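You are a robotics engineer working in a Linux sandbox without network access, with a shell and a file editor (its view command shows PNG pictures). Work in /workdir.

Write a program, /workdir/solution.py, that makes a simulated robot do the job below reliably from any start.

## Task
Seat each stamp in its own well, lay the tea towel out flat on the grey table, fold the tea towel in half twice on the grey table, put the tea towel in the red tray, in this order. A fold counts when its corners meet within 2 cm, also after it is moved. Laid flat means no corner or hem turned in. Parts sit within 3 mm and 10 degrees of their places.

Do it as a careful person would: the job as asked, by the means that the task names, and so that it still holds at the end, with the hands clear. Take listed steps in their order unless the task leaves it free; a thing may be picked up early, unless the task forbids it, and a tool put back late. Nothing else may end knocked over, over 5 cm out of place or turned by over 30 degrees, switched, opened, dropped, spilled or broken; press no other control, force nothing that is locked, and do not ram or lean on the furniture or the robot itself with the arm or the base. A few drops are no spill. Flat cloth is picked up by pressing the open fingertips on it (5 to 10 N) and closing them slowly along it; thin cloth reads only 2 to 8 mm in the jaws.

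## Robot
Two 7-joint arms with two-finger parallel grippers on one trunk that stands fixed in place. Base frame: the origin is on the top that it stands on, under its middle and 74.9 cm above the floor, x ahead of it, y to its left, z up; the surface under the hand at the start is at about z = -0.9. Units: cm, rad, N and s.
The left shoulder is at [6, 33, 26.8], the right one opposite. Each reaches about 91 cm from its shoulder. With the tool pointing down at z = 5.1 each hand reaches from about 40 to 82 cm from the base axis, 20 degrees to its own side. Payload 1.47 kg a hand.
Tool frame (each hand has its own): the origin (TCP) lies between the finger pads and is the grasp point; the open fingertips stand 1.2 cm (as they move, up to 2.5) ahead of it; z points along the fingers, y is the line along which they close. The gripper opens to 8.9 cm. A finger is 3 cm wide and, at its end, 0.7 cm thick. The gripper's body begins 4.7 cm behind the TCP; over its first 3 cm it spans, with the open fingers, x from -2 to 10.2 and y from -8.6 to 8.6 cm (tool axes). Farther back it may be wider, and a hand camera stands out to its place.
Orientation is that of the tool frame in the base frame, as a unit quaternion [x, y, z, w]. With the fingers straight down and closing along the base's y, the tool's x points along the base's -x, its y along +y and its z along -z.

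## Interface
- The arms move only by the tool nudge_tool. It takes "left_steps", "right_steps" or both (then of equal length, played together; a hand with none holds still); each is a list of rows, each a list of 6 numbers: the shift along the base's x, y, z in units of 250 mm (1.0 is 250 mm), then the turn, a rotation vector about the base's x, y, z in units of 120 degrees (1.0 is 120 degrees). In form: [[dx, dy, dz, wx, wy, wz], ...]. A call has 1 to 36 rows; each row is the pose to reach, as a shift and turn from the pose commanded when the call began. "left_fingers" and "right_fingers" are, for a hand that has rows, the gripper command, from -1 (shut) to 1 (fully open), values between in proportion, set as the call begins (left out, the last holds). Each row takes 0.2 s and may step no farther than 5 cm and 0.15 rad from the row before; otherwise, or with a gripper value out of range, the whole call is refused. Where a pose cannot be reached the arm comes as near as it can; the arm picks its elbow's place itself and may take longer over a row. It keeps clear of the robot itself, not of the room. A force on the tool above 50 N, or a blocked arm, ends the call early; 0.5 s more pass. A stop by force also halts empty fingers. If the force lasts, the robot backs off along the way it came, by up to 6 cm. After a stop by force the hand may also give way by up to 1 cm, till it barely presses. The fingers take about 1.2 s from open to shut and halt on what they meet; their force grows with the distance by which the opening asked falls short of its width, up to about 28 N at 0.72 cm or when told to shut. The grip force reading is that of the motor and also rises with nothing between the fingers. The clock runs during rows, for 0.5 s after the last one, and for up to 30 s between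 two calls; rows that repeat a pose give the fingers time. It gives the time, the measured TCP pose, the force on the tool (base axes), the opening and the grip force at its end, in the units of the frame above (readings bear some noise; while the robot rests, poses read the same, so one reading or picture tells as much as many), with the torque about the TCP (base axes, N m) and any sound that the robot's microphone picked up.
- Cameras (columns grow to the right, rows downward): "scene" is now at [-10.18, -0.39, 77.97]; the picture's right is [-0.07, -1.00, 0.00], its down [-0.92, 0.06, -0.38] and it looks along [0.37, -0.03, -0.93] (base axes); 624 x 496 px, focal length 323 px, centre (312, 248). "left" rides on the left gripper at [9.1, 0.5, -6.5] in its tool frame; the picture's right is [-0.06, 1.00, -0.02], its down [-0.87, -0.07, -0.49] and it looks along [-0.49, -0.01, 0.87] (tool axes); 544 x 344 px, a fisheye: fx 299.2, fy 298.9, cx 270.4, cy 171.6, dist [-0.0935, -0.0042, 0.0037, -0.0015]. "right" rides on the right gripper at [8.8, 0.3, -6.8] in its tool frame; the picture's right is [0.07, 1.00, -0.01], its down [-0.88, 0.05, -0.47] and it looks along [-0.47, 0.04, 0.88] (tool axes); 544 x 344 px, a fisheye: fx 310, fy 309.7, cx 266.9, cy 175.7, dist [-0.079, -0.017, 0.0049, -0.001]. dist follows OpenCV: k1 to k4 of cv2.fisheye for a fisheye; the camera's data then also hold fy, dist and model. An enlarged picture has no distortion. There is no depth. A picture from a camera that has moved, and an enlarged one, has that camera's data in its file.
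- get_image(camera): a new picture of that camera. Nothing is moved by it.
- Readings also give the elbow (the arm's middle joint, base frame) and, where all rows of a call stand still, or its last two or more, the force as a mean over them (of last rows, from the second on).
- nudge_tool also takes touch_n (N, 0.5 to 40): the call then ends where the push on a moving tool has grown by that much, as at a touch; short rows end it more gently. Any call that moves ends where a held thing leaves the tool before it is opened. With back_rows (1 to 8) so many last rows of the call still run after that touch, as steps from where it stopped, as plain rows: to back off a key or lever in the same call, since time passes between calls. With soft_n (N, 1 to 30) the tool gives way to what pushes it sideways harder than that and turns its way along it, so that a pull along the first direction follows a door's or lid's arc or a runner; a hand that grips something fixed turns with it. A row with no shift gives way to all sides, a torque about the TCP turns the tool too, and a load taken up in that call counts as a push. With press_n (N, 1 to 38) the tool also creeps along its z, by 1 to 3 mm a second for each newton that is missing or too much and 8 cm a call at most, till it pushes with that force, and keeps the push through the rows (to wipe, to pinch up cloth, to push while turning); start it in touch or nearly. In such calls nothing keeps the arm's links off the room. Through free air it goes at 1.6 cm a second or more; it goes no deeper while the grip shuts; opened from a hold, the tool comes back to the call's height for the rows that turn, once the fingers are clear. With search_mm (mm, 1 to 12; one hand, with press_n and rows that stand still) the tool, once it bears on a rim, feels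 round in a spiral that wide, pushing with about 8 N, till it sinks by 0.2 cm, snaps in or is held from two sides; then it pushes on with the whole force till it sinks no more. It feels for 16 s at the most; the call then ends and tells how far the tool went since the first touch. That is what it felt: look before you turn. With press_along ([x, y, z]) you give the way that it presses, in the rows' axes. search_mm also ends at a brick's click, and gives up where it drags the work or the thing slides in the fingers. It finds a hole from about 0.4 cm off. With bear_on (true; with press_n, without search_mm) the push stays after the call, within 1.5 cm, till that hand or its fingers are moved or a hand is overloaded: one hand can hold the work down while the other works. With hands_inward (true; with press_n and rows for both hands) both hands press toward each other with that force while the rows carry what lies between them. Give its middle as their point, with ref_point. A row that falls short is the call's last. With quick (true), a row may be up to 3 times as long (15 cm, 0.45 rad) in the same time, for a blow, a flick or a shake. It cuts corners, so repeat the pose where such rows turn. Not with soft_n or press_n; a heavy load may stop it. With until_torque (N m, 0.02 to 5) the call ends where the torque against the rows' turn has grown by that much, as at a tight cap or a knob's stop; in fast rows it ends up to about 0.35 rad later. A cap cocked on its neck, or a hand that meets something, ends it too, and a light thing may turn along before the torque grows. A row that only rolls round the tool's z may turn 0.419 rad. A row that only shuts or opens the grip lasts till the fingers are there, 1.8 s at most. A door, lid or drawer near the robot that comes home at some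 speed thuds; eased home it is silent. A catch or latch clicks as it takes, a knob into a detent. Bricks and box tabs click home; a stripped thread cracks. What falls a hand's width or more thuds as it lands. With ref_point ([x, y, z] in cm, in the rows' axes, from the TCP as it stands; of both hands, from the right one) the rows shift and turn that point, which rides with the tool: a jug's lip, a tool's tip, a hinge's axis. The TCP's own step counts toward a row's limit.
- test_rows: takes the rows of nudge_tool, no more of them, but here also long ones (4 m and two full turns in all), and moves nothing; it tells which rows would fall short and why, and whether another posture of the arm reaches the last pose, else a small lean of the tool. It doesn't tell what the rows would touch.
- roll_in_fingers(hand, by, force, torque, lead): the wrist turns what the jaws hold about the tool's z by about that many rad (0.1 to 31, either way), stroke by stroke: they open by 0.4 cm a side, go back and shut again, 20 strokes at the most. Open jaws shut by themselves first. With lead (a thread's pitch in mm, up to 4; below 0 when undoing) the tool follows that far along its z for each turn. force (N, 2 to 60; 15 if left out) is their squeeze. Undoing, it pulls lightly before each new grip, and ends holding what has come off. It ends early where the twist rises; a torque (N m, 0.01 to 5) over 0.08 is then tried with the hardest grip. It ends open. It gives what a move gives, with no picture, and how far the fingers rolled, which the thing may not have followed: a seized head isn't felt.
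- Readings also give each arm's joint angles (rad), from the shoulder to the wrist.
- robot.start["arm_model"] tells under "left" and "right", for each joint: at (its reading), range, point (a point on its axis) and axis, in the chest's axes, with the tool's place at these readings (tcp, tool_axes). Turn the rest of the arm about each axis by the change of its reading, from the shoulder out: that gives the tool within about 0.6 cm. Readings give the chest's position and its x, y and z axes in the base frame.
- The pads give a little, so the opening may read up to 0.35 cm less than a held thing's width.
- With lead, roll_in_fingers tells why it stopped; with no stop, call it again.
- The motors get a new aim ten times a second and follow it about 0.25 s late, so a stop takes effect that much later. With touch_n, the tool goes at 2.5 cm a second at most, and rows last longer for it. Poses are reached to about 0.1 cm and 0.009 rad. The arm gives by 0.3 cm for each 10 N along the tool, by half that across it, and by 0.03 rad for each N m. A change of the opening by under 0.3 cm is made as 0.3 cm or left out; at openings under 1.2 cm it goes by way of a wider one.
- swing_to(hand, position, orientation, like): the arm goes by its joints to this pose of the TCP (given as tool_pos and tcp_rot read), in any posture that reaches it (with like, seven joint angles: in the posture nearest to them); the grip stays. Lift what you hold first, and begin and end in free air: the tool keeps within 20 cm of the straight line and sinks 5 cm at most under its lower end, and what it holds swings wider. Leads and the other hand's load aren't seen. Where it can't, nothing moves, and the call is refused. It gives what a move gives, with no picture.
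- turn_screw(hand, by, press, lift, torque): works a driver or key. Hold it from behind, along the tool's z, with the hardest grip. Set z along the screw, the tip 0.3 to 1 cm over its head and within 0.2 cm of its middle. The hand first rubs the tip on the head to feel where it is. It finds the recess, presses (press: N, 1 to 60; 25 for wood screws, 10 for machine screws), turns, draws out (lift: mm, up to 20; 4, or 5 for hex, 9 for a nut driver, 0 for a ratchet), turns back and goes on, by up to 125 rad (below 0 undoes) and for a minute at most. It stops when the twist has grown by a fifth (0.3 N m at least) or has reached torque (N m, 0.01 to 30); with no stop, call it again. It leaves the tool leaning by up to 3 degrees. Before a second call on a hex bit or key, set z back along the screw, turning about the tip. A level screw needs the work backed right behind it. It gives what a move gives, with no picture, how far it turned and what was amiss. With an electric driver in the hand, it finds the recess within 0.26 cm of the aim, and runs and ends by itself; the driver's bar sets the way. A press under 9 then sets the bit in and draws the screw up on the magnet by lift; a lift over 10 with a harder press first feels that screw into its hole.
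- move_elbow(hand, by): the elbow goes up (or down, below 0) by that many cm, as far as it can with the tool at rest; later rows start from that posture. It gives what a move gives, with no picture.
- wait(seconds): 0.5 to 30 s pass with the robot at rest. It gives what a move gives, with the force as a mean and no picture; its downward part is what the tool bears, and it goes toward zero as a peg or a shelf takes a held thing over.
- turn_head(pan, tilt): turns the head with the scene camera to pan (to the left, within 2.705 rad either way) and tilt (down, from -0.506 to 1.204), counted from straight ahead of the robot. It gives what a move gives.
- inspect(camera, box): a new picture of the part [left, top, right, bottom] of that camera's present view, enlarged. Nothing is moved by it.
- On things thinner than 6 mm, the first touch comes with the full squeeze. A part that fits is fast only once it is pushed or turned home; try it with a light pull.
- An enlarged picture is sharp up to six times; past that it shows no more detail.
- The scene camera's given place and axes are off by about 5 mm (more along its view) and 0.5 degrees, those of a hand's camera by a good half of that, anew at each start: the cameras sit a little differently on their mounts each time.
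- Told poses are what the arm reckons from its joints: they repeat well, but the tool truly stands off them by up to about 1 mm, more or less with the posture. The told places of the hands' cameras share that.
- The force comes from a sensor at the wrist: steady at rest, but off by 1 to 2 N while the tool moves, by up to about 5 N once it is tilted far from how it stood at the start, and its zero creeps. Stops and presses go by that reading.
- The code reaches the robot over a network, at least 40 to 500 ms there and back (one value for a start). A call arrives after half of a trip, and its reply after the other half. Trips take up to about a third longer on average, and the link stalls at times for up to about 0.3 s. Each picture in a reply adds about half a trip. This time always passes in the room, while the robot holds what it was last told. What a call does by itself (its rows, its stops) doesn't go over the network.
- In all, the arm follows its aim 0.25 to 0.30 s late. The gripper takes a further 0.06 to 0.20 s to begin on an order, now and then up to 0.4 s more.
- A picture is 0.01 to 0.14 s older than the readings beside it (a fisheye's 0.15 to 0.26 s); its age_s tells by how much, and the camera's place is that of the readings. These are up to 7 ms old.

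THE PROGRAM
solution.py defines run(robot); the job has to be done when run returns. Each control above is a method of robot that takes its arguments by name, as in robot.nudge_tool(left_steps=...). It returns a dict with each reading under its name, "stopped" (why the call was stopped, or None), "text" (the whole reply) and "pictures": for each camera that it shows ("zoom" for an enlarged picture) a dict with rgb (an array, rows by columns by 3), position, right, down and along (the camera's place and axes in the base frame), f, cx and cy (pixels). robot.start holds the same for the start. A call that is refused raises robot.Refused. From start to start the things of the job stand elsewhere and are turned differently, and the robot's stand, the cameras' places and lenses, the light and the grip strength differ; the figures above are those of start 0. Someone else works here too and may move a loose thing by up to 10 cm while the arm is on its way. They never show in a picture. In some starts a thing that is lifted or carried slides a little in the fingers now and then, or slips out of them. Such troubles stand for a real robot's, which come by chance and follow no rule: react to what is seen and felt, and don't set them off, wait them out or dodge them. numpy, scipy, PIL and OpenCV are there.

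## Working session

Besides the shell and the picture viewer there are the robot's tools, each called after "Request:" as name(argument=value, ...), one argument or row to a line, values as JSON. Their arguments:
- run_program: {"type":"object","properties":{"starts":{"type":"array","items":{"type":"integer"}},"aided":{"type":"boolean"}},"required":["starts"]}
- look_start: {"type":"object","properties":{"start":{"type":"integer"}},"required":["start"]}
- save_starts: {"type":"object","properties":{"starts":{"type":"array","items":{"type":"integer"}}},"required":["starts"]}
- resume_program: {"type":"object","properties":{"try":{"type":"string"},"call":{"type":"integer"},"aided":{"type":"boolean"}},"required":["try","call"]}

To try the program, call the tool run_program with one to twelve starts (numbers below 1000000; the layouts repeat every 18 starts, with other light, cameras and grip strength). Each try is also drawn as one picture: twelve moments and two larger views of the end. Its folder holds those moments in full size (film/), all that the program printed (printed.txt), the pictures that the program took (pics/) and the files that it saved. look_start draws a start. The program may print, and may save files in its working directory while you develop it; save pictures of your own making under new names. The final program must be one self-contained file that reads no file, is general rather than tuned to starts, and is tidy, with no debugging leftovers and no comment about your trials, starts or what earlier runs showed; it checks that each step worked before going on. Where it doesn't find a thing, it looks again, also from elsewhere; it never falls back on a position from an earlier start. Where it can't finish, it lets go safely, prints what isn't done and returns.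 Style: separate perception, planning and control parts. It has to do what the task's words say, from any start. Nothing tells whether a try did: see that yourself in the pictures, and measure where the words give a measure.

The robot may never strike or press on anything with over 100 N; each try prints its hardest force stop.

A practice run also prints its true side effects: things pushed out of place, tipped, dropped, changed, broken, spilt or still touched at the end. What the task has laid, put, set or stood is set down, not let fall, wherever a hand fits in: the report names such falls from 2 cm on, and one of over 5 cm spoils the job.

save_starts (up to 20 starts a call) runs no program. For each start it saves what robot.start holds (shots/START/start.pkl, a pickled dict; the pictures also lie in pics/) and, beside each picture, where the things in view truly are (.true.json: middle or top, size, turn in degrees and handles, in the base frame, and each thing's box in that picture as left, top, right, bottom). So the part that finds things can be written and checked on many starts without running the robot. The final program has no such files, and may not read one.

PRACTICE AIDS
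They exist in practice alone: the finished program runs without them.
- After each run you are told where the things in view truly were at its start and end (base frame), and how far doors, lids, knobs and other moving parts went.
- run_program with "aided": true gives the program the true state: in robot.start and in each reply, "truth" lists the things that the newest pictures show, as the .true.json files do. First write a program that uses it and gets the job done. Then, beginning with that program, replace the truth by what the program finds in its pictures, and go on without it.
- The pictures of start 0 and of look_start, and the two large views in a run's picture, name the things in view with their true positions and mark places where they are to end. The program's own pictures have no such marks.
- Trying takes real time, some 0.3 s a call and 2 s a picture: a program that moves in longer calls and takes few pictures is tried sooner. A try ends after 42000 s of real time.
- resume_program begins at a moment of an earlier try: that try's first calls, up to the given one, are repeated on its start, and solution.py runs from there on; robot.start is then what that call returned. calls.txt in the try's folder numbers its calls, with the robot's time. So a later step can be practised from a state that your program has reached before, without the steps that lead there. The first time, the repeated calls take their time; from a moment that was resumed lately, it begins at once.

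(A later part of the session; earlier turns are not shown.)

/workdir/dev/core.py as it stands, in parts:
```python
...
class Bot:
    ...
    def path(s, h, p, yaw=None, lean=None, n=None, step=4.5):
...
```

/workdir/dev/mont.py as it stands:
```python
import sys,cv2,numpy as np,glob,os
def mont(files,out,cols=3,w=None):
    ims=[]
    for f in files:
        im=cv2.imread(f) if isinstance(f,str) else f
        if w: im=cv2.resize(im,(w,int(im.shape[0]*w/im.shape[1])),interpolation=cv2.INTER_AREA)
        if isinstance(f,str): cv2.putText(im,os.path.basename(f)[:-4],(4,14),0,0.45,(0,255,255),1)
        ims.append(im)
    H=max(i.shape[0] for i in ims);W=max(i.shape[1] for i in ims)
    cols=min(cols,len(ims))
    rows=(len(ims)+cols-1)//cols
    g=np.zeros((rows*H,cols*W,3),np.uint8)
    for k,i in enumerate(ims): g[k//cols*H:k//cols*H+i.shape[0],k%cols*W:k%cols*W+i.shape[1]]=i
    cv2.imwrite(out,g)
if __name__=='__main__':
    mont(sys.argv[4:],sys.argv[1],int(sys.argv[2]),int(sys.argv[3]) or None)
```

Request:
run_program(
  starts=[0,1,2,3,4,6,7,9,11,13,14,15],
  aided=true,
)

```text
start 0: the program ran to its end; ended at 51 s after 42 calls; force stops 0; side effects: none; picture: runs/007_start0/film.png
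truly, at the start (base frame, cm): yellow star stamp middle [43.3, -37.0, 1.5], turned -107.0 degrees; green triangle stamp middle [55.4, -27.8, 0.9], turned 21.0 degrees; red round stamp middle [46.7, -48.6, 1.5], turned -44.0 degrees; blue square stamp middle [51.2, -38.5, 1.5], turned 173.0 degrees; teal hexagon stamp middle [43.4, -27.2, 1.2], turned -131.0 degrees; pink heart stamp middle [43.1, -43.0, 1.5], turned -142.0 degrees; tea towel middle [33.8, -5.0, 1.4], its own corners [[20.1, -6.8, -0.8], [34.8, -9.8, -0.8], [43.3, 0.2, -0.8], [29.3, -6.7, 5.5]], 21% lying open; grey table top [21.6, -2.6, -0.9], turned -93.0 degrees; red tray top [43.3, 22.5, -0.5], turned -76.0 degrees; grey project board middle [39.6, -37.8, -0.4], turned 75.0 degrees; wooden stamp holder middle [33.4, -36.2, 0.4], turned 75.0 degrees; red tray middle [43.3, 22.5, 0.6], turned 104.0 degrees
truly, at the end (base frame, cm): yellow star stamp middle [43.3, -37.0, 1.5], turned -107.0 degrees; green triangle stamp middle [55.4, -27.8, 0.9], turned 21.0 degrees; red round stamp middle [46.7, -48.6, 1.5], turned -44.0 degrees; blue square stamp middle [51.2, -38.5, 1.5], turned 173.0 degrees; teal hexagon stamp middle [43.4, -27.2, 1.2], turned -131.0 degrees; pink heart stamp middle [43.1, -43.0, 1.5], turned -142.0 degrees; tea towel middle [33.8, -5.0, 1.4], its own corners [[20.1, -6.8, -0.8], [34.8, -9.8, -0.8], [43.3, 0.2, -0.8], [29.3, -6.7, 5.5]], 21% lying open; grey table top [21.6, -2.6, -0.9], turned -93.0 degrees; red tray top [43.3, 22.5, -0.5], turned -76.0 degrees; wooden stamp holder middle [33.4, -36.2, 0.4], turned 75.0 degrees; grey project board middle [39.6, -37.8, -0.4], turned 75.0 degrees; red tray middle [43.3, 22.5, 0.6], turned 104.0 degrees
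  call 39 stopped: stopped in row 10 (left hand): the arm was blocked (upper arm on something outside); the commanded pose is now the measured one

start 1: the program ran to its end; ended at 48 s after 42 calls; force stops 0; side effects: none; picture: runs/007_start1/film.png
truly, at the start (base frame, cm): yellow star stamp middle [42.1, -38.3, 2.0], turned 102.0 degrees; green triangle stamp middle [56.6, -28.7, 1.4], turned -71.0 degrees; red round stamp middle [44.3, -45.3, 2.0], turned 54.0 degrees; blue square stamp middle [47.6, -29.3, 2.0], turned 0.0 degrees; teal hexagon stamp middle [41.4, -30.6, 2.0], turned 18.0 degrees; pink heart stamp middle [54.4, -41.9, 2.0], turned 113.0 degrees; tea towel middle [36.3, 5.9, 1.3], its own corners [[22.9, 2.3, -0.5], [39.0, 1.6, -0.5], [46.1, 12.9, -0.5], [31.4, 5.8, 3.9]], 23% lying open; grey table top [19.7, -2.9, -0.6], turned -90.0 degrees; red tray top [38.5, 32.2, -0.2], turned -90.0 degrees; wooden stamp holder middle [32.7, -39.7, 1.1], turned 102.0 degrees; grey project board middle [39.2, -38.3, -0.1], turned 102.0 degrees; red tray middle [38.5, 32.2, 0.8], turned 90.0 degrees
truly, at the end (base frame, cm): yellow star stamp middle [42.1, -38.3, 2.0], turned 102.0 degrees; green triangle stamp middle [56.6, -28.7, 1.4], turned -71.0 degrees; red round stamp middle [44.3, -45.3, 2.0], turned 54.0 degrees; blue square stamp middle [47.6, -29.3, 2.0], turned 0.0 degrees; teal hexagon stamp middle [41.4, -30.6, 2.0], turned 18.0 degrees; pink heart stamp middle [54.4, -41.9, 2.0], turned 113.0 degrees; tea towel middle [36.3, 5.9, 1.3], its own corners [[22.9, 2.3, -0.5], [39.0, 1.6, -0.5], [46.1, 12.9, -0.5], [31.4, 5.8, 3.9]], 23% lying open; grey table top [19.7, -2.9, -0.6], turned -90.0 degrees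; red tray top [38.5, 32.2, -0.2], turned -90.0 degrees; wooden stamp holder middle [32.7, -39.7, 1.1], turned 102.0 degrees; caddy middle [31.2, 73.1, 1.2], turned 90.0 degrees; grey project board middle [39.2, -38.3, -0.1], turned 102.0 degrees; dauber middle [46.3, 70.2, 1.7], turned -90.0 degrees; red tray middle [38.5, 32.2, 0.8], turned 90.0 degrees; paint middle [45.2, 77.2, 1.8], turned 90.0 degrees

start 2: the program ran to its end; ended at 42 s after 42 calls; force stops 0; side effects: none; picture: runs/007_start2/film.png
truly, at the start (base frame, cm): yellow star stamp middle [49.7, -34.0, 2.2], turned 21.0 degrees; green triangle stamp middle [58.6, -19.7, 1.9], turned 123.0 degrees; red round stamp middle [49.4, -40.4, 2.2], turned -21.0 degrees; blue square stamp middle [57.6, -31.6, 2.2], turned -57.0 degrees; teal hexagon stamp middle [51.3, -19.8, 1.9], turned -162.0 degrees; pink heart stamp middle [59.4, -39.6, 2.2], turned 71.0 degrees; tea towel middle [39.2, 2.0, 1.4], its own corners [[27.4, -6.5, -0.3], [43.1, -2.3, -0.3], [45.6, 11.1, -0.3], [32.5, 9.3, -0.1]], 27% lying open; grey table top [21.4, 0.0, -0.4], turned -84.0 degrees; red tray top [35.9, 33.0, 0.0], turned -75.0 degrees; wooden stamp holder middle [37.9, -35.3, 0.9], turned 105.0 degrees; grey project board middle [44.7, -33.5, 0.1], turned 105.0 degrees; red tray middle [35.9, 33.0, 1.0], turned 105.0 degrees
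truly, at the end (base frame, cm): yellow star stamp middle [49.7, -34.0, 2.2], turned 21.0 degrees; green triangle stamp middle [58.6, -19.7, 1.9], turned 123.0 degrees; red round stamp middle [49.4, -40.4, 2.2], turned -21.0 degrees; blue square stamp middle [57.6, -31.6, 2.2], turned -57.0 degrees; teal hexagon stamp middle [51.3, -19.8, 1.9], turned -162.0 degrees; pink heart stamp middle [59.4, -39.6, 2.2], turned 71.0 degrees; tea towel middle [39.2, 2.0, 1.4], its own corners [[27.4, -6.5, -0.3], [43.1, -2.3, -0.3], [45.6, 11.1, -0.3], [32.5, 9.3, -0.1]], 27% lying open; grey table top [21.4, 0.0, -0.4], turned -84.0 degrees; red tray top [35.9, 33.0, 0.0], turned -75.0 degrees; wooden stamp holder middle [37.9, -35.3, 0.9], turned 105.0 degrees; dauber middle [40.2, 75.5, 2.1], turned -84.0 degrees; caddy middle [24.9, 76.8, 1.4], turned 96.0 degrees; red tray middle [35.9, 33.0, 1.0], turned 105.0 degrees; grey project board middle [44.7, -33.5, 0.1], turned 105.0 degrees; paint middle [38.4, 82.4, 2.1], turned 96.0 degrees

start 3: the program ran to its end; ended at 46 s after 42 calls; force stops 0; side effects: none; picture: runs/007_start3/film.png
truly, at the start (base frame, cm): yellow star stamp middle [42.0, -31.4, 2.3], turned 24.0 degrees; green triangle stamp middle [45.5, -36.9, 2.3], turned -91.0 degrees; red round stamp middle [42.4, -50.4, 2.0], turned -88.0 degrees; blue square stamp middle [41.7, -42.7, 2.3], turned 169.0 degrees; teal hexagon stamp middle [51.8, -30.4, 2.3], turned -17.0 degrees; pink heart stamp middle [49.0, -47.4, 2.3], turned 177.0 degrees; tea towel middle [38.0, -3.7, 1.7], its own corners [[25.7, -9.8, -0.1], [41.3, -8.3, -0.1], [44.9, 5.1, -0.1], [31.4, 1.8, 0.3]], 26% lying open; grey table top [17.4, -5.0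, -0.2], turned -89.0 degrees; red tray top [36.5, 29.9, 0.2], turned -86.0 degrees; grey project board middle [38.0, -38.6, 0.3], turned 89.0 degrees; wooden stamp holder middle [31.7, -38.5, 1.3], turned 89.0 degrees; red tray middle [36.5, 29.9, 1.3], turned 94.0 degrees
truly, at the end (base frame, cm): yellow star stamp middle [42.0, -31.4, 2.3], turned 24.0 degrees; green triangle stamp middle [45.5, -36.9, 2.3], turned -91.0 degrees; red round stamp middle [42.4, -50.4, 2.0], turned -88.0 degrees; blue square stamp middle [41.7, -42.7, 2.3], turned 169.0 degrees; teal hexagon stamp middle [51.8, -30.4, 2.3], turned -17.0 degrees; pink heart stamp middle [49.0, -47.4, 2.3], turned 177.0 degrees; tea towel middle [38.0, -3.7, 1.7], its own corners [[25.7, -9.8, -0.1], [41.3, -8.3, -0.1], [44.9, 5.1, -0.1], [31.4, 1.8, 0.3]], 26% lying open; grey table top [17.4, -5.0, -0.2], turned -89.0 degrees; red tray top [36.5, 29.9, 0.2], turned -86.0 degrees; wooden stamp holder middle [31.7, -38.5, 1.3], turned 89.0 degrees; caddy middle [27.7, 71.2, 1.6], turned 91.0 degrees; dauber middle [42.8, 68.6, 2.5], turned -89.0 degrees; grey project board middle [38.0, -38.6, 0.3], turned 89.0 degrees; paint middle [41.6, 75.5, 2.4], turned 91.0 degrees; red tray middle [36.5, 29.9, 1.3], turned 94.0 degrees

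start 4: the program ran to its end; ended at 59 s after 42 calls; force stops 0; side effects: none; picture: runs/007_start4/film.png
truly, at the start (base frame, cm): yellow star stamp middle [41.8, -48.9, 1.9], turned 172.0 degrees; green triangle stamp middle [41.2, -27.4, 2.3], turned 42.0 degrees; red round stamp middle [43.4, -41.4, 2.3], turned -165.0 degrees; blue square stamp middle [54.6, -38.5, 2.3], turned -65.0 degrees; teal hexagon stamp middle [54.2, -28.6, 2.3], turned -143.0 degrees; pink heart stamp middle [55.2, -47.7, 1.7], turned -115.0 degrees; tea towel middle [38.8, -6.3, 1.9], its own corners [[24.3, -9.8, 0.0], [41.5, -11.2, 0.0], [48.3, 0.5, 0.0], [35.0, -0.5, 0.1]], 23% lying open; grey table top [22.4, -1.8, -0.1], turned -94.0 degrees; red tray top [41.0, 23.9, 0.3], turned -87.0 degrees; wooden stamp holder middle [32.8, -37.4, 1.2], turned 94.0 degrees; grey project board middle [40.0, -36.9, 0.4], turned 94.0 degrees; red tray middle [41.0, 23.9, 1.4], turned 93.0 degrees
truly, at the end (base frame, cm): yellow star stamp middle [41.8, -48.9, 1.9], turned 172.0 degrees; green triangle stamp middle [41.2, -27.4, 2.3], turned 42.0 degrees; red round stamp middle [43.4, -41.4, 2.3], turned -165.0 degrees; blue square stamp middle [54.6, -38.5, 2.3], turned -65.0 degrees; teal hexagon stamp middle [54.2, -28.6, 2.3], turned -143.0 degrees; pink heart stamp middle [55.2, -47.7, 1.7], turned -115.0 degrees; tea towel middle [38.8, -6.3, 1.9], its own corners [[24.3, -9.8, 0.0], [41.5, -11.2, 0.0], [48.3, 0.5, 0.0], [35.0, -0.5, 0.1]], 23% lying open; grey table top [22.4, -1.8, -0.1], turned -94.0 degrees; red tray top [41.0, 23.9, 0.3], turned -87.0 degrees; wooden stamp holder middle [32.8, -37.4, 1.2], turned 94.0 degrees; grey project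 board middle [40.0, -36.9, 0.4], turned 94.0 degrees; red tray middle [41.0, 23.9, 1.4], turned 93.0 degrees; caddy middle [39.4, 73.2, 1.6], turned 86.0 degrees
  call 39 stopped: stopped in row 13 (left hand): the arm was blocked (forearm on something outside); the commanded pose is now the measured one

start 6: the program ran to its end; ended at 57 s after 42 calls; force stops 0; side effects: none; picture: runs/007_start6/film.png
truly, at the start (base frame, cm): yellow star stamp middle [47.5, -40.0, 1.9], turned -80.0 degrees; green triangle stamp middle [55.0, -26.3, 1.3], turned 37.0 degrees; red round stamp middle [44.9, -45.6, 1.9], turned 6.0 degrees; blue square stamp middle [44.5, -35.4, 1.9], turned -171.0 degrees; teal hexagon stamp middle [42.0, -25.0, 1.3], turned -167.0 degrees; pink heart stamp middle [54.6, -47.6, 1.3], turned -46.0 degrees; tea towel middle [36.6, 2.1, 1.5], its own corners [[22.9, -2.1, -0.5], [39.3, -3.5, -0.5], [46.2, 9.2, -0.5], [30.8, 5.6, -0.5]], 24% lying open; grey table top [21.7, -0.2, -0.6], turned -93.0 degrees; red tray top [41.6, 27.7, -0.2], turned -78.0 degrees; wooden stamp holder middle [33.4, -35.4, 1.1], turned 80.0 degrees; grey project board middle [39.9, -36.3, 0.0], turned 80.0 degrees; red tray middle [41.6, 27.7, 0.9], turned 102.0 degrees
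truly, at the end (base frame, cm): yellow star stamp middle [47.5, -40.0, 1.9], turned -80.0 degrees; green triangle stamp middle [55.0, -26.3, 1.3], turned 37.0 degrees; red round stamp middle [44.9, -45.6, 1.9], turned 6.0 degrees; blue square stamp middle [44.5, -35.4, 1.9], turned -171.0 degrees; teal hexagon stamp middle [42.0, -25.0, 1.3], turned -167.0 degrees; pink heart stamp middle [54.6, -47.6, 1.3], turned -46.0 degrees; tea towel middle [36.6, 2.1, 1.5], its own corners [[22.9, -2.1, -0.5], [39.3, -3.5, -0.5], [46.2, 9.2, -0.5], [30.8, 5.6, -0.5]], 24% lying open; grey table top [21.7, -0.2, -0.6], turned -93.0 degrees; red tray top [41.6, 27.7, -0.2], turned -78.0 degrees; wooden stamp holder middle [33.4, -35.4, 1.1], turned 80.0 degrees; caddy middle [37.5, 75.1, 1.1], turned 87.0 degrees; grey project board middle [39.9, -36.3, 0.0], turned 80.0 degrees; dauber middle [52.3, 71.4, 2.1], turned -93.0 degrees; red tray middle [41.6, 27.7, 0.9], turned 102.0 degrees; paint middle [51.7, 78.4, 2.0], turned 87.0 degrees

start 7: the program ran to its end; ended at 47 s after 42 calls; force stops 0; side effects: none; picture: runs/007_start7/film.png
truly, at the start (base frame, cm): yellow star stamp middle [44.3, -30.9, 1.7], turned -177.0 degrees; green triangle stamp middle [55.9, -26.2, 1.0], turned 146.0 degrees; red round stamp middle [43.6, -37.9, 1.7], turned -130.0 degrees; blue square stamp middle [54.2, -35.8, 1.7], turned 77.0 degrees; teal hexagon stamp middle [44.0, -42.8, 1.7], turned 8.0 degrees; pink heart stamp middle [51.0, -41.9, 1.7], turned 76.0 degrees; tea towel middle [31.4, -1.1, 1.5], its own corners [[18.7, -6.5, -0.7], [34.2, -5.1, -0.7], [39.2, 7.2, -0.7], [26.7, 3.7, -0.7]], 20% lying open; grey table top [20.1, -3.5,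 -0.8], turned -87.0 degrees; red tray top [39.9, 23.5, -0.4], turned -104.0 degrees; wooden stamp holder middle [33.4, -39.0, 0.5], turned 98.0 degrees; grey project board middle [40.4, -38.0, -0.2], turned 98.0 degrees; red tray middle [39.9, 23.5, 0.6], turned 76.0 degrees
truly, at the end (base frame, cm): yellow star stamp middle [44.3, -30.9, 1.7], turned -177.0 degrees; green triangle stamp middle [55.9, -26.2, 1.0], turned 146.0 degrees; red round stamp middle [43.6, -37.9, 1.7], turned -130.0 degrees; blue square stamp middle [54.2, -35.8, 1.7], turned 77.0 degrees; teal hexagon stamp middle [44.0, -42.8, 1.7], turned 8.0 degrees; pink heart stamp middle [48.4, -37.4, 1.7], turned 57.0 degrees; tea towel middle [31.4, -1.1, 1.5], its own corners [[18.7, -6.5, -0.7], [34.2, -5.1, -0.7], [39.2, 7.2, -0.7], [26.7, 3.7, -0.7]], 20% lying open; grey table top [20.1, -3.5, -0.8], turned -87.0 degrees; red tray top [39.9, 23.5, -0.4], turned -104.0 degrees; wooden stamp holder middle [33.4, -39.0, 0.5], turned 98.0 degrees; caddy middle [28.0, 73.0, 1.1], turned 93.0 degrees; dauber middle [43.2, 70.8, 1.8], turned -87.0 degrees; grey project board middle [40.4, -38.0, -0.2], turned 98.0 degrees; paint middle [41.8, 77.8, 1.9], turned 93.0 degrees; red tray middle [39.9, 23.5, 0.6], turned 76.0 degrees

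start 9: the program ran to its end; ended at 61 s after 42 calls; force stops 0; side effects: none; picture: runs/007_start9/film.png
truly, at the start (base frame, cm): yellow star stamp middle [48.2, -24.7, 2.1], turned 135.0 degrees; green triangle stamp middle [41.2, -26.3, 2.1], turned -85.0 degrees; red round stamp middle [41.3, -38.6, 2.1], turned -21.0 degrees; blue square stamp middle [48.0, -33.7, 2.1], turned 98.0 degrees; teal hexagon stamp middle [44.2, -20.2, 1.9], turned 154.0 degrees; pink heart stamp middle [51.8, -38.6, 2.1], turned 177.0 degrees; tea towel middle [40.8, 6.3, 1.6], its own corners [[27.7, 0.5, -0.3], [43.6, 2.3, -0.3], [49.1, 14.1, -0.3], [34.0, 6.7, 1.8]], 21% lying open; grey table top [19.3, 3.1, -0.4], turned -90.0 degrees; red tray top [42.4, 31.9, 0.0], turned -87.0 degrees; grey project board middle [38.2, -31.7, 0.2], turned 92.0 degrees; wooden stamp holder middle [31.3, -31.9, 1.0], turned 92.0 degrees; red tray middle [42.4, 31.9, 1.1], turned 93.0 degrees
truly, at the end (base frame, cm): yellow star stamp middle [48.2, -24.7, 2.1], turned 135.0 degrees; green triangle stamp middle [41.2, -26.3, 2.1], turned -85.0 degrees; red round stamp middle [41.3, -38.6, 2.1], turned -21.0 degrees; blue square stamp middle [48.0, -33.7, 2.1], turned 98.0 degrees; teal hexagon stamp middle [44.2, -20.2, 1.9], turned 154.0 degrees; pink heart stamp middle [51.8, -38.6, 2.1], turned 177.0 degrees; tea towel middle [40.8, 6.3, 1.6], its own corners [[27.7, 0.5, -0.3], [43.6, 2.3, -0.3], [49.1, 14.1, -0.3], [34.0, 6.7, 1.8]], 21% lying open; grey table top [19.3, 3.1, -0.4], turned -90.0 degrees; red tray top [42.4, 31.9, 0.0], turned -87.0 degrees; wooden stamp holder middle [31.3, -31.9, 1.0], turned 92.0 degrees; caddy middle [31.3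, 79.1, 1.3], turned 90.0 degrees; grey project board middle [38.2, -31.7, 0.2], turned 92.0 degrees; dauber middle [46.3, 76.1, 2.2], turned -90.0 degrees; red tray middle [42.4, 31.9, 1.1], turned 93.0 degrees; paint middle [45.3, 83.1, 2.2], turned 90.0 degrees

start 11: the program ran to its end; ended at 50 s after 42 calls; force stops 0; side effects: none; picture: runs/007_start11/film.png
truly, at the start (base frame, cm): yellow star stamp middle [49.7, -28.1, 1.8], turned -87.0 degrees; green triangle stamp middle [57.1, -26.5, 1.2], turned -95.0 degrees; red round stamp middle [53.4, -33.3, 1.8], turned -140.0 degrees; blue square stamp middle [58.0, -39.8, 1.5], turned -6.0 degrees; teal hexagon stamp middle [45.0, -46.0, 1.8], turned -116.0 degrees; pink heart stamp middle [52.8, -46.5, 1.8], turned -138.0 degrees; tea towel middle [40.4, 1.9, 1.1], its own corners [[26.6, -3.9, -0.8], [42.4, -3.5, -0.8], [48.3, 9.5, -0.8], [38.3, 7.2, -0.8]], 24% lying open; grey table top [21.0, -2.4, -0.9], turned -89.0 degrees; red tray top [40.6, 27.5, -0.5], turned -88.0 degrees; grey project board middle [40.6, -37.6, -0.4], turned 97.0 degrees; wooden stamp holder middle [33.3, -38.5, 0.7], turned 97.0 degrees; red tray middle [40.6, 27.5, 0.6], turned 92.0 degrees
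truly, at the end (base frame, cm): yellow star stamp middle [49.7, -28.1, 1.8], turned -87.0 degrees; green triangle stamp middle [57.1, -26.5, 1.2], turned -95.0 degrees; red round stamp middle [53.4, -33.3, 1.8], turned -140.0 degrees; blue square stamp middle [58.0, -39.8, 1.5], turned -6.0 degrees; teal hexagon stamp middle [45.0, -46.0, 1.8], turned -116.0 degrees; pink heart stamp middle [52.8, -46.5, 1.8], turned -138.0 degrees; tea towel middle [40.4, 1.9, 1.1], its own corners [[26.6, -3.9, -0.8], [42.4, -3.5, -0.8], [48.3, 9.5, -0.8], [38.3, 7.2, -0.8]], 24% lying open; grey table top [21.0, -2.4, -0.9], turned -89.0 degrees; red tray top [40.6, 27.5, -0.5], turned -88.0 degrees; wooden stamp holder middle [33.3, -38.5, 0.7], turned 97.0 degrees; caddy middle [32.0, 73.7, 1.0], turned 91.0 degrees; grey project board middle [40.6, -37.6, -0.4], turned 97.0 degrees; dauber middle [47.0, 70.9, 1.8], turned -89.0 degrees; paint middle [45.9, 77.9, 1.5], turned 91.0 degrees; red tray middle [40.6, 27.5, 0.6], turned 92.0 degrees

start 13: the program ran to its end; ended at 53 s after 42 calls; force stops 0; side effects: none; picture: runs/007_start13/film.png
truly, at the start (base frame, cm): yellow star stamp middle [49.1, -45.7, 1.8], turned 59.0 degrees; green triangle stamp middle [54.8, -34.2, 1.3], turned 81.0 degrees; red round stamp middle [42.9, -51.0, 1.7], turned -143.0 degrees; blue square stamp middle [47.1, -37.9, 1.8], turned 73.0 degrees; teal hexagon stamp middle [44.0, -32.1, 1.8], turned 153.0 degrees; pink heart stamp middle [42.3, -38.6, 1.8], turned 48.0 degrees; tea towel middle [35.1, -4.3, 1.5], its own corners [[21.5, -7.3, -0.6], [34.2, -10.3, -0.6], [43.0, 4.0, -0.6], [28.8, -4.9, 4.6]], 20% lying open; grey table top [21.9, -3.3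, -0.7], turned -95.0 degrees; red tray top [45.7, 23.0, -0.3], turned -87.0 degrees; wooden stamp holder middle [30.3, -40.1, 0.6], turned 90.0 degrees; grey project board middle [37.4, -40.1, -0.2], turned 90.0 degrees; red tray middle [45.7, 23.0, 0.9], turned 93.0 degrees
truly, at the end (base frame, cm): yellow star stamp middle [49.1, -45.7, 1.8], turned 59.0 degrees; green triangle stamp middle [54.8, -34.2, 1.3], turned 81.0 degrees; red round stamp middle [42.9, -51.0, 1.7], turned -143.0 degrees; blue square stamp middle [47.1, -37.9, 1.8], turned 73.0 degrees; teal hexagon stamp middle [44.0, -32.1, 1.8], turned 153.0 degrees; pink heart stamp middle [42.3, -38.6, 1.8], turned 48.0 degrees; tea towel middle [35.1, -4.3, 1.5], its own corners [[21.5, -7.3, -0.6], [34.2, -10.3, -0.6], [43.0, 4.0, -0.6], [28.8, -4.9, 4.6]], 20% lying open; grey table top [21.9, -3.3, -0.7], turned -95.0 degrees; red tray top [45.7, 23.0, -0.3], turned -87.0 degrees; wooden stamp holder middle [30.3, -40.1, 0.6], turned 90.0 degrees; grey project board middle [37.4, -40.1, -0.2], turned 90.0 degrees; red tray middle [45.7, 23.0, 0.9], turned 93.0 degrees
  call 39 stopped: stopped in row 10 (left hand): the arm was blocked (upper arm on something outside); the commanded pose is now the measured one

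start 14: the program ran to its end; ended at 51 s after 42 calls; force stops 0; side effects: none; picture: runs/007_start14/film.png
truly, at the start (base frame, cm): yellow star stamp middle [52.0, -43.4, 1.9], turned 55.0 degrees; green triangle stamp middle [57.9, -30.7, 1.6], turned -86.0 degrees; red round stamp middle [47.4, -36.3, 1.9], turned 131.0 degrees; blue square stamp middle [44.8, -45.6, 1.9], turned 125.0 degrees; teal hexagon stamp middle [44.6, -25.6, 1.6], turned -101.0 degrees; pink heart stamp middle [59.1, -43.7, 1.3], turned -51.0 degrees; tea towel middle [37.9, -5.7, 1.8], its own corners [[24.2, -10.5, -0.4], [37.0, -12.1, -0.4], [45.7, 2.8, -0.4], [30.7, -5.2, 2.7]], 21% lying open; grey table top [20.7, -3.6, -0.5], turned -87.0 degrees; red tray top [42.4, 28.7, -0.1], turned -81.0 degrees; wooden stamp holder middle [35.5, -37.3, 0.8], turned 93.0 degrees; grey project board middle [42.2, -36.9, 0.0], turned 93.0 degrees; red tray middle [42.4, 28.7, 1.0], turned 99.0 degrees
truly, at the end (base frame, cm): yellow star stamp middle [52.0, -43.4, 1.9], turned 55.0 degrees; green triangle stamp middle [57.9, -30.7, 1.6], turned -86.0 degrees; red round stamp middle [47.4, -36.3, 1.9], turned 131.0 degrees; blue square stamp middle [44.8, -45.6, 1.9], turned 125.0 degrees; teal hexagon stamp middle [44.6, -25.6, 1.6], turned -101.0 degrees; pink heart stamp middle [59.1, -43.7, 1.3], turned -51.0 degrees; tea towel middle [37.9, -5.7, 1.8], its own corners [[24.2, -10.5, -0.4], [37.0, -12.1, -0.4], [45.7, 2.8, -0.4], [30.7, -5.2, 2.7]], 21% lying open; grey table top [20.7, -3.6, -0.5], turned -87.0 degrees; red tray top [42.4, 28.7, -0.1], turned -81.0 degrees; wooden stamp holder middle [35.5, -37.3, 0.8], turned 93.0 degrees; caddy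 middle [28.2, 73.0, 1.2], turned 93.0 degrees; dauber middle [43.4, 70.9, 2.0], turned -87.0 degrees; grey project board middle [42.2, -36.9, 0.0], turned 93.0 degrees; paint middle [42.0, 77.8, 2.0], turned 93.0 degrees; red tray middle [42.4, 28.7, 1.0], turned 99.0 degrees

start 15: the program ran to its end; ended at 45 s after 42 calls; force stops 0; side effects: none; picture: runs/007_start15/film.png
truly, at the start (base frame, cm): yellow star stamp middle [46.9, -37.9, 1.7], turned -151.0 degrees; green triangle stamp middle [38.2, -45.7, 1.7], turned 178.0 degrees; red round stamp middle [47.9, -31.8, 1.7], turned 8.0 degrees; blue square stamp middle [53.9, -25.6, 1.1], turned 77.0 degrees; teal hexagon stamp middle [41.2, -42.7, 1.7], turned 38.0 degrees; pink heart stamp middle [48.6, -45.3, 1.7], turned 43.0 degrees; tea towel middle [38.5, -3.6, 1.1], its own corners [[25.8, -8.2, -0.7], [42.1, -8.1, -0.7], [46.7, 4.8, -0.7], [31.6, 3.5, -0.5]], 24% lying open; grey table top [18.8, 0.0, -0.8], turned -91.0 degrees; red tray top [43.5, 27.6, -0.4], turned -90.0 degrees; wooden stamp holder middle [31.9, -34.7, 0.5], turned 83.0 degrees; grey project board middle [38.6, -35.6, -0.3], turned 83.0 degrees
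truly, at the end (base frame, cm): yellow star stamp middle [46.9, -37.9, 1.7], turned -151.0 degrees; green triangle stamp middle [38.2, -45.7, 1.7], turned 178.0 degrees; red round stamp middle [47.9, -31.8, 1.7], turned 8.0 degrees; blue square stamp middle [53.9, -25.6, 1.1], turned 77.0 degrees; teal hexagon stamp middle [41.2, -42.7, 1.7], turned 38.0 degrees; pink heart stamp middle [48.6, -45.3, 1.7], turned 43.0 degrees; tea towel middle [38.5, -3.6, 1.1], its own corners [[25.8, -8.2, -0.7], [42.1, -8.1, -0.7], [46.7, 4.8, -0.7], [31.6, 3.5, -0.5]], 24% lying open; grey table top [18.8, 0.0, -0.8], turned -91.0 degrees; red tray top [43.5, 27.6, -0.4], turned -90.0 degrees; wooden stamp holder middle [31.9, -34.7, 0.5], turned 83.0 degrees; caddy middle [32.4, 75.7, 1.0], turned 89.0 degrees; grey project board middle [38.6, -35.6, -0.3], turned 83.0 degrees; dauber middle [47.3, 72.4, 1.8], turned -91.0 degrees; paint middle [46.4, 79.4, 1.8], turned 89.0 degrees; red tray middle [43.5, 27.6, 0.8], turned 90.0 degrees
```

```bash
cd /workdir; ls runs runs/007_start0; df -h . | tail -1
```

```text
runs:
002_start1
003_start0
005_start0
006_start0
006_start1
006_start2
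006_start3
007_start0
007_start1
007_start11
007_start13
007_start14
007_start15
007_start2
007_start3
007_start4
007_start6
007_start7
007_start9

runs/007_start0:
calls.txt
data.pkl
film
film.png
pics
printed.txt
solution.py
/dev/vda        252G  1.8G   80G   3% /
```

```bash
cd /workdir
python3 -c "
import pickle,numpy as np
for s in (0,4,13,1,9):
    D=pickle.load(open(f'runs/007_start{s}/data.pkl','rb'))['views']
    d=pickle.load(open(f'shots/{s}/start.pkl','rb'))
    print(s,'start',d['left_joint angles'],d['right_joint angles'])
    for k in ('lsurvey','towel0','survey','holder0','holder1','holder2'): print('  ',k,D[k]['q'])
"; python3 dev/mont.py out/m.png 3 600 $(for s in 0 4 13; do ls runs/007_start$s/pics/*scene.png | tail -1; done)
```

```text
0 start [0.658, 0.056, 0.192, 1.679, -0.01, 1.407, -2.292] [-1.016, -0.464, 0.538, 2.215, 0.237, 1.339, 2.56]
   lsurvey [0.394, -0.117, 0.089, 1.791, 0.012, 1.466, 0.485]
   towel0 [0.602, -0.086, 0.401, 2.094, 0.035, 1.126, 0.986]
   survey [-0.464, -0.126, 0.354, 2.019, 0.047, 1.243, -0.129]
   holder0 [-0.593, -0.641, 0.541, 2.836, 0.401, 0.915, 1.005]
   holder1 [-0.309, -0.611, 0.206, 2.873, 0.154, 0.874, -0.239]
   holder2 [-0.066, -0.552, -0.094, 2.845, -0.065, 0.845, -1.508]
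4 start [0.447, 0.206, 0.293, 1.756, -0.065, 1.189, -2.382] [-0.944, -0.822, 0.321, 2.466, 0.236, 1.475, 2.396]
   lsurvey [0.323, -0.119, 0.161, 1.791, 0.014, 1.466, 0.48]
   towel0 [0.529, 0.056, 0.422, 1.946, -0.031, 1.147, 0.963]
   survey [-0.278, -0.12, 0.176, 2.021, 0.023, 1.241, -0.11]
   holder0 [-0.443, -0.618, 0.34, 2.862, 0.248, 0.883, 1.084]
   holder1 [-0.178, -0.616, 0.016, 2.885, 0.005, 0.871, -0.166]
   holder2 [0.086, -0.599, -0.304, 2.855, -0.232, 0.871, -1.424]
13 start [0.813, 0.332, -0.009, 1.396, 0.003, 1.414, -2.337] [-0.922, -0.597, 0.384, 2.218, 0.213, 1.489, 2.524]
   lsurvey [0.679, -0.12, -0.171, 1.794, -0.023, 1.463, 0.517]
   towel0 [0.857, -0.075, 0.12, 2.089, 0.005, 1.127, 0.974]
   survey [-0.328, -0.122, 0.225, 2.023, 0.031, 1.241, -0.12]
   holder0 [-0.536, -0.71, 0.318, 2.916, 0.257, 0.925, 0.958]
   holder1 [-0.271, -0.707, -0.026, 2.936, -0.024, 0.911, -0.283]
   holder2 [-0.019, -0.689, -0.33, 2.908, -0.269, 0.909, -1.506]
1 start [0.408, 0.134, 0.272, 1.841, -0.04, 1.171, -2.449] [-1.145, -0.522, 0.714, 2.147, 0.335, 1.414, 2.585]
   lsurvey [0.286, -0.117, 0.19, 1.789, 0.023, 1.468, 0.473]
   towel0 [0.41, -0.342, 0.354, 2.327, 0.127, 1.138, 0.691]
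   survey [-0.59, -0.136, 0.469, 2.021, 0.07, 1.241, -0.148]
   holder0 [-0.759, -0.66, 0.581, 2.841, 0.438, 0.925, 0.846]
   holder1 [-0.496, -0.614, 0.262, 2.869, 0.195, 0.88, -0.403]
   holder2 [-0.248, -0.545, -0.037, 2.84, -0.028, 0.85, -1.667]
9 start [0.419, 0.093, 0.244, 1.62, -0.023, 1.433, -2.477] [-1.066, -0.384, 0.749, 2.04, 0.262, 1.396, 2.738]
   lsurvey [0.291, -0.119, 0.185, 1.791, 0.024, 1.466, 0.476]
   towel0 [0.38, -0.225, 0.311, 2.232, 0.077, 1.122, 0.651]
   survey [-0.583, -0.131, 0.463, 2.018, 0.065, 1.246, -0.148]
   holder0 [-0.576, -0.819, 0.707, 2.876, 0.576, 1.038, 1.037]
   holder1 [-0.295, -0.738, 0.377, 2.918, 0.305, 0.96, -0.201]
   holder2 [-0.047, -0.66, 0.058, 2.909, 0.038, 0.902, -1.424]
```

View /workdir/out/m.png

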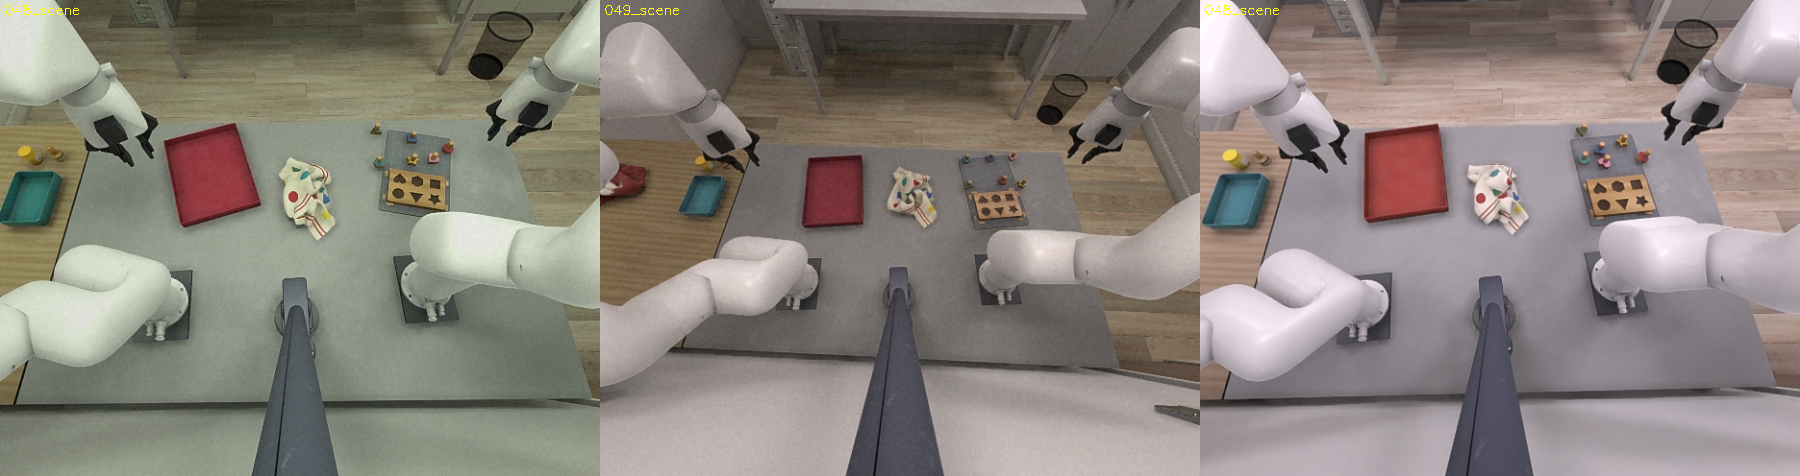

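```bash
cd /workdir
cat > dev/dm.py <<'E'
import sys,pickle,cv2
sys.path.insert(0,'dev')
from mont import mont
ims=[]
for s in sys.argv[3].split(','):
    D=pickle.load(open(f'runs/007_start{s}/data.pkl','rb'))['views']
    for k in sys.argv[4].split(','): ims.append(D[k]['rgb'][...,::-1].copy())
mont(ims,'out/m.png',int(sys.argv[1]),int(sys.argv[2]) or None)
E
python3 dev/dm.py 6 300 14,4 star0,triangle0,round0,square0,hexagon0,heart0,star1,triangle1,round1,heart1,holder0,survey
```

```text
(no output)
```

View /workdir/out/m.png

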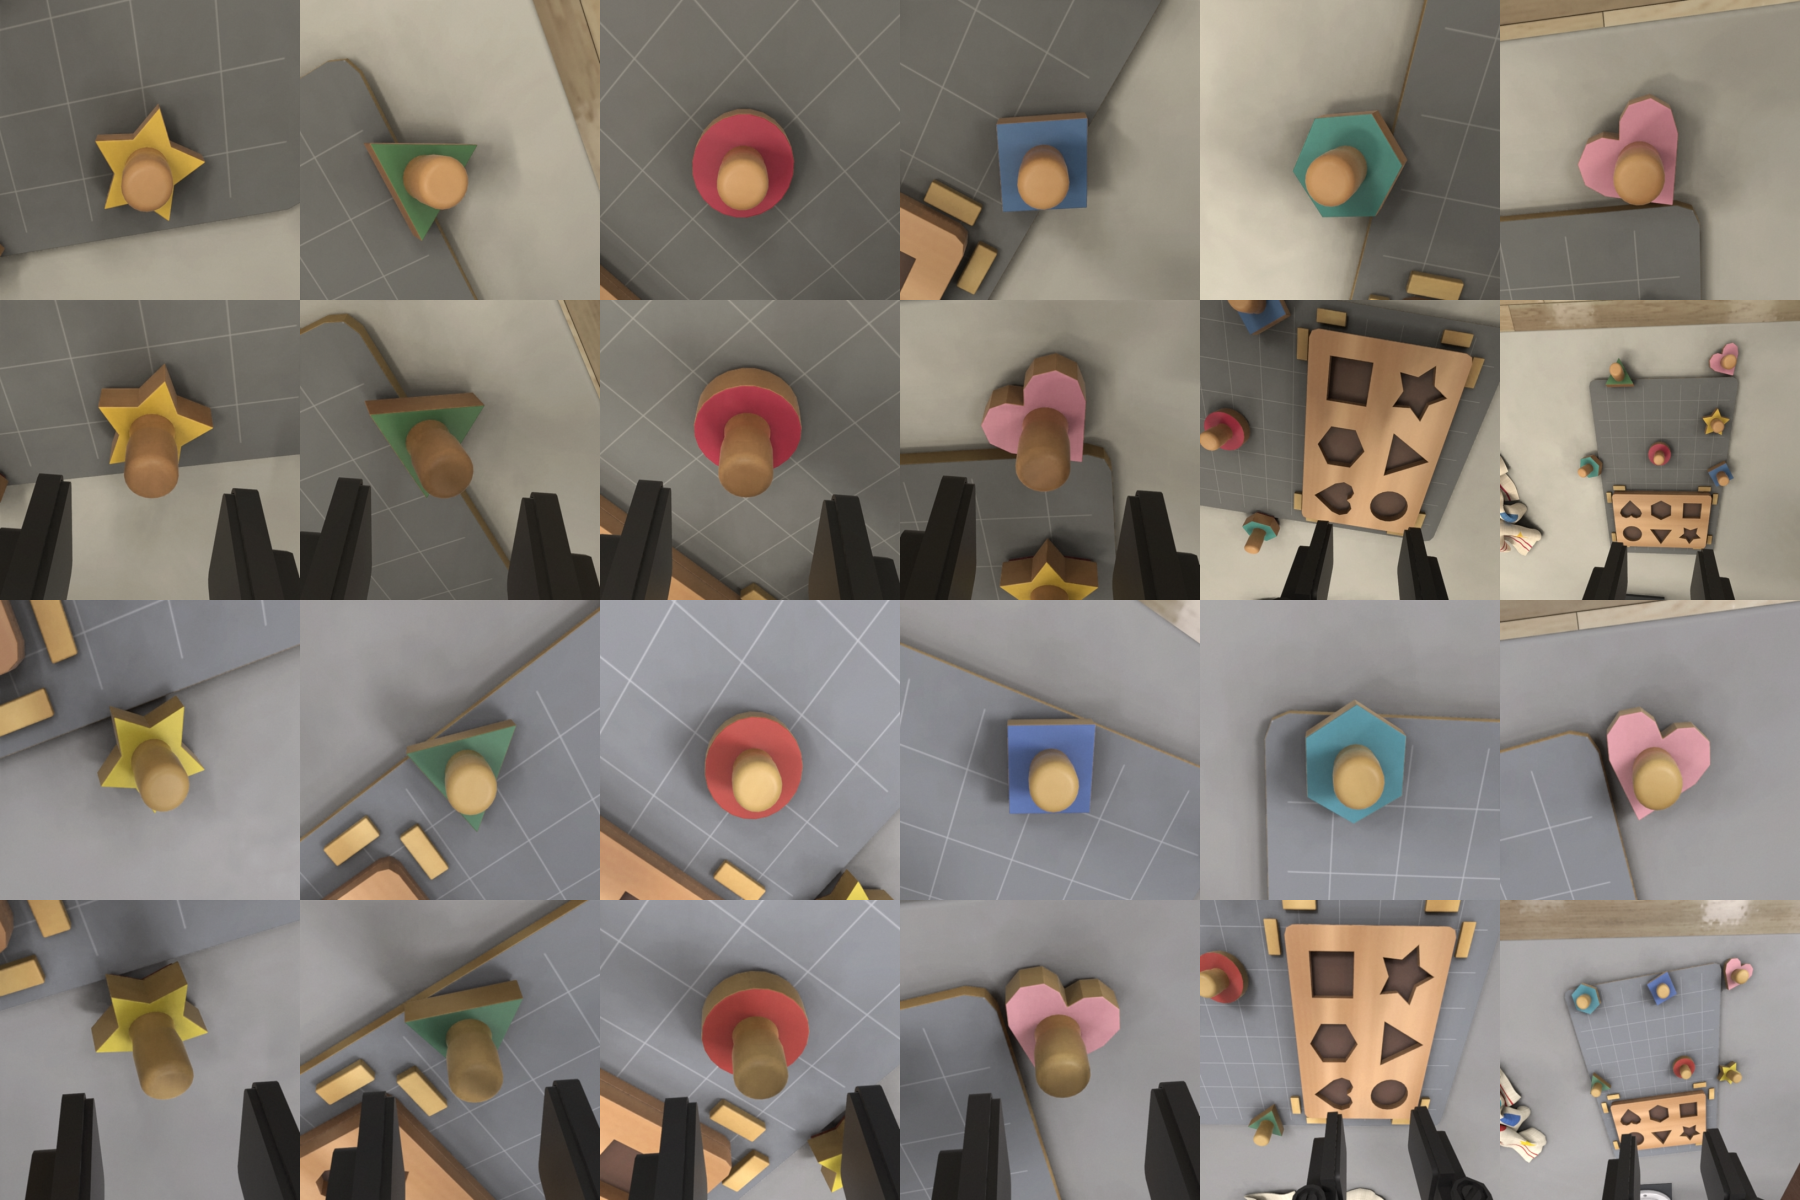

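```bash
cd /workdir; python3 dev/dm.py 6 310 1,2,3,4,6,7,9,11,15 scene_towel,towel0
```

```text
(no output)
```

View /workdir/out/m.png

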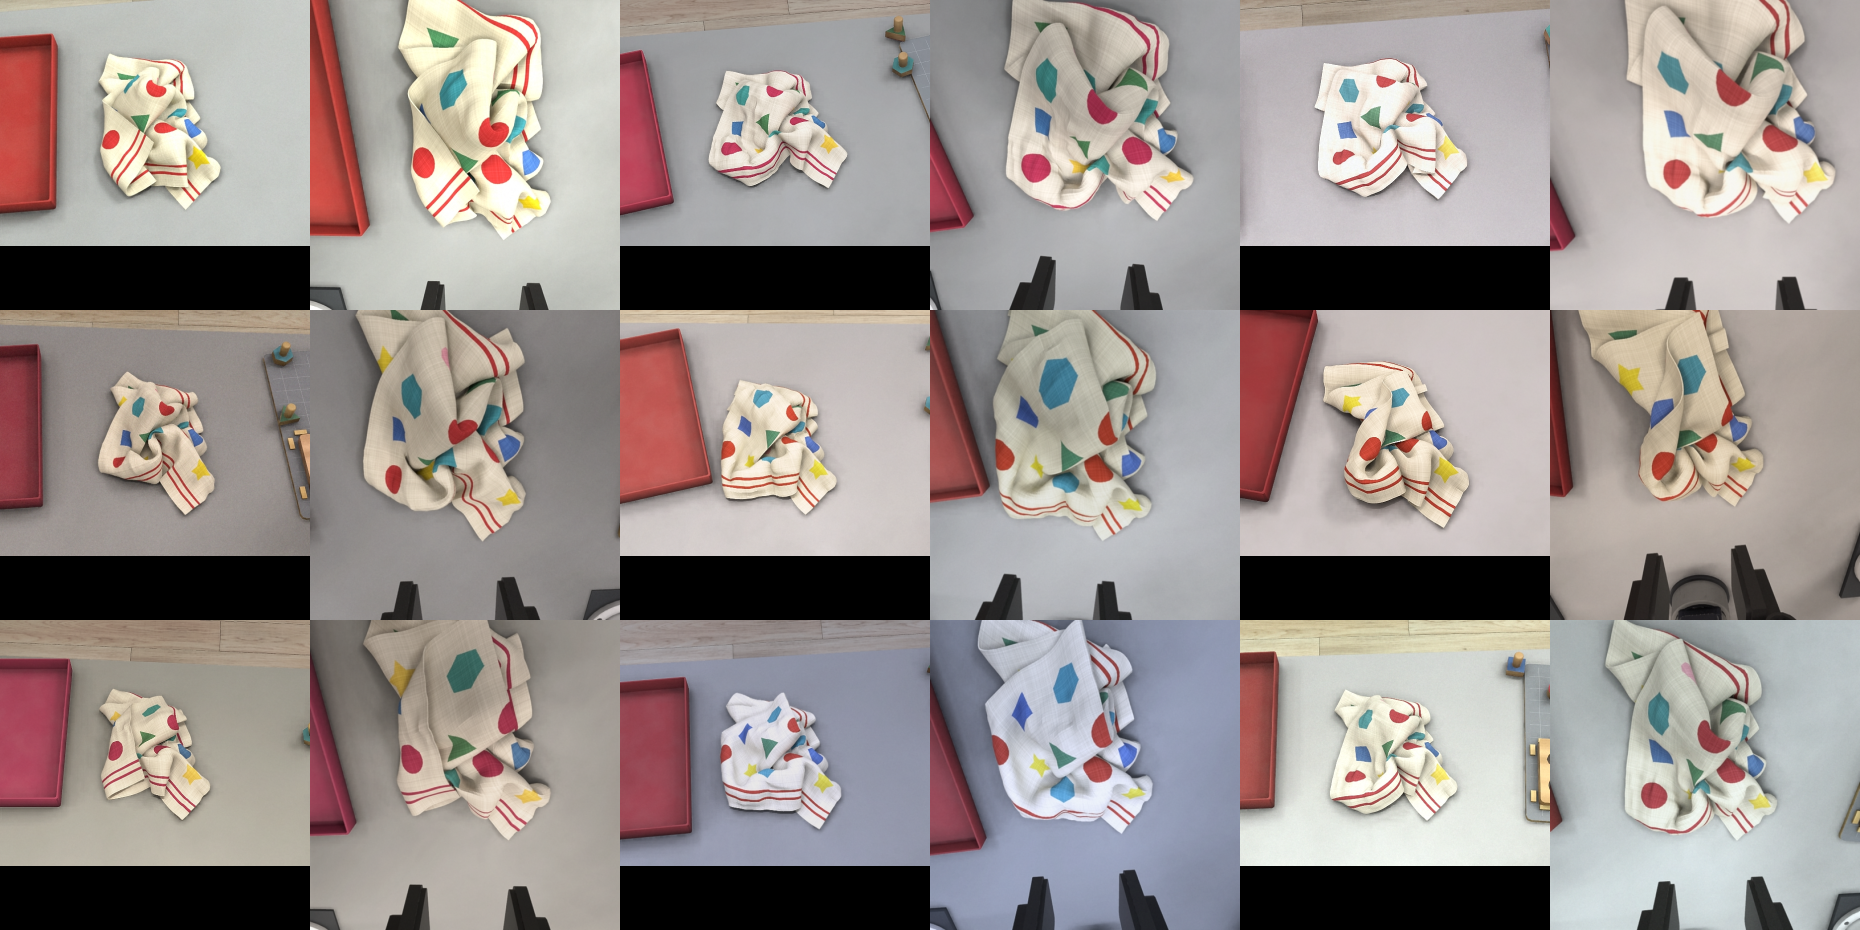

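```bash
cd /workdir; cat > dev/t1.py <<'E'
import sys,pickle,cv2,numpy as np
sys.path.insert(0,'dev')
from mont import mont
ims=[]
for s in (1,3,4,7,9,11,15,0,13):
    D=pickle.load(open(f'runs/007_start{s}/data.pkl','rb'))['views']
    for k in ('scene','lsurvey'):
        f=cv2.GaussianBlur(D[k]['rgb'].astype(np.float32),(0,0),0.8)
        L=np.log(f+4)
        u=(L[...,0]+L[...,1])/2-L[...,2]; v=L[...,0]-L[...,1]
        h,e=np.histogram(u[200:],200,(-.5,.5)); u0=e[h.argmax()]
        ims.append(cv2.applyColorMap(np.clip((u-u0+0.1)/0.3*255,0,255).astype(np.uint8),cv2.COLORMAP_TURBO))
mont(ims,'out/m.png',6,310)
E
python3 dev/t1.py
```

```text
(no output)
```

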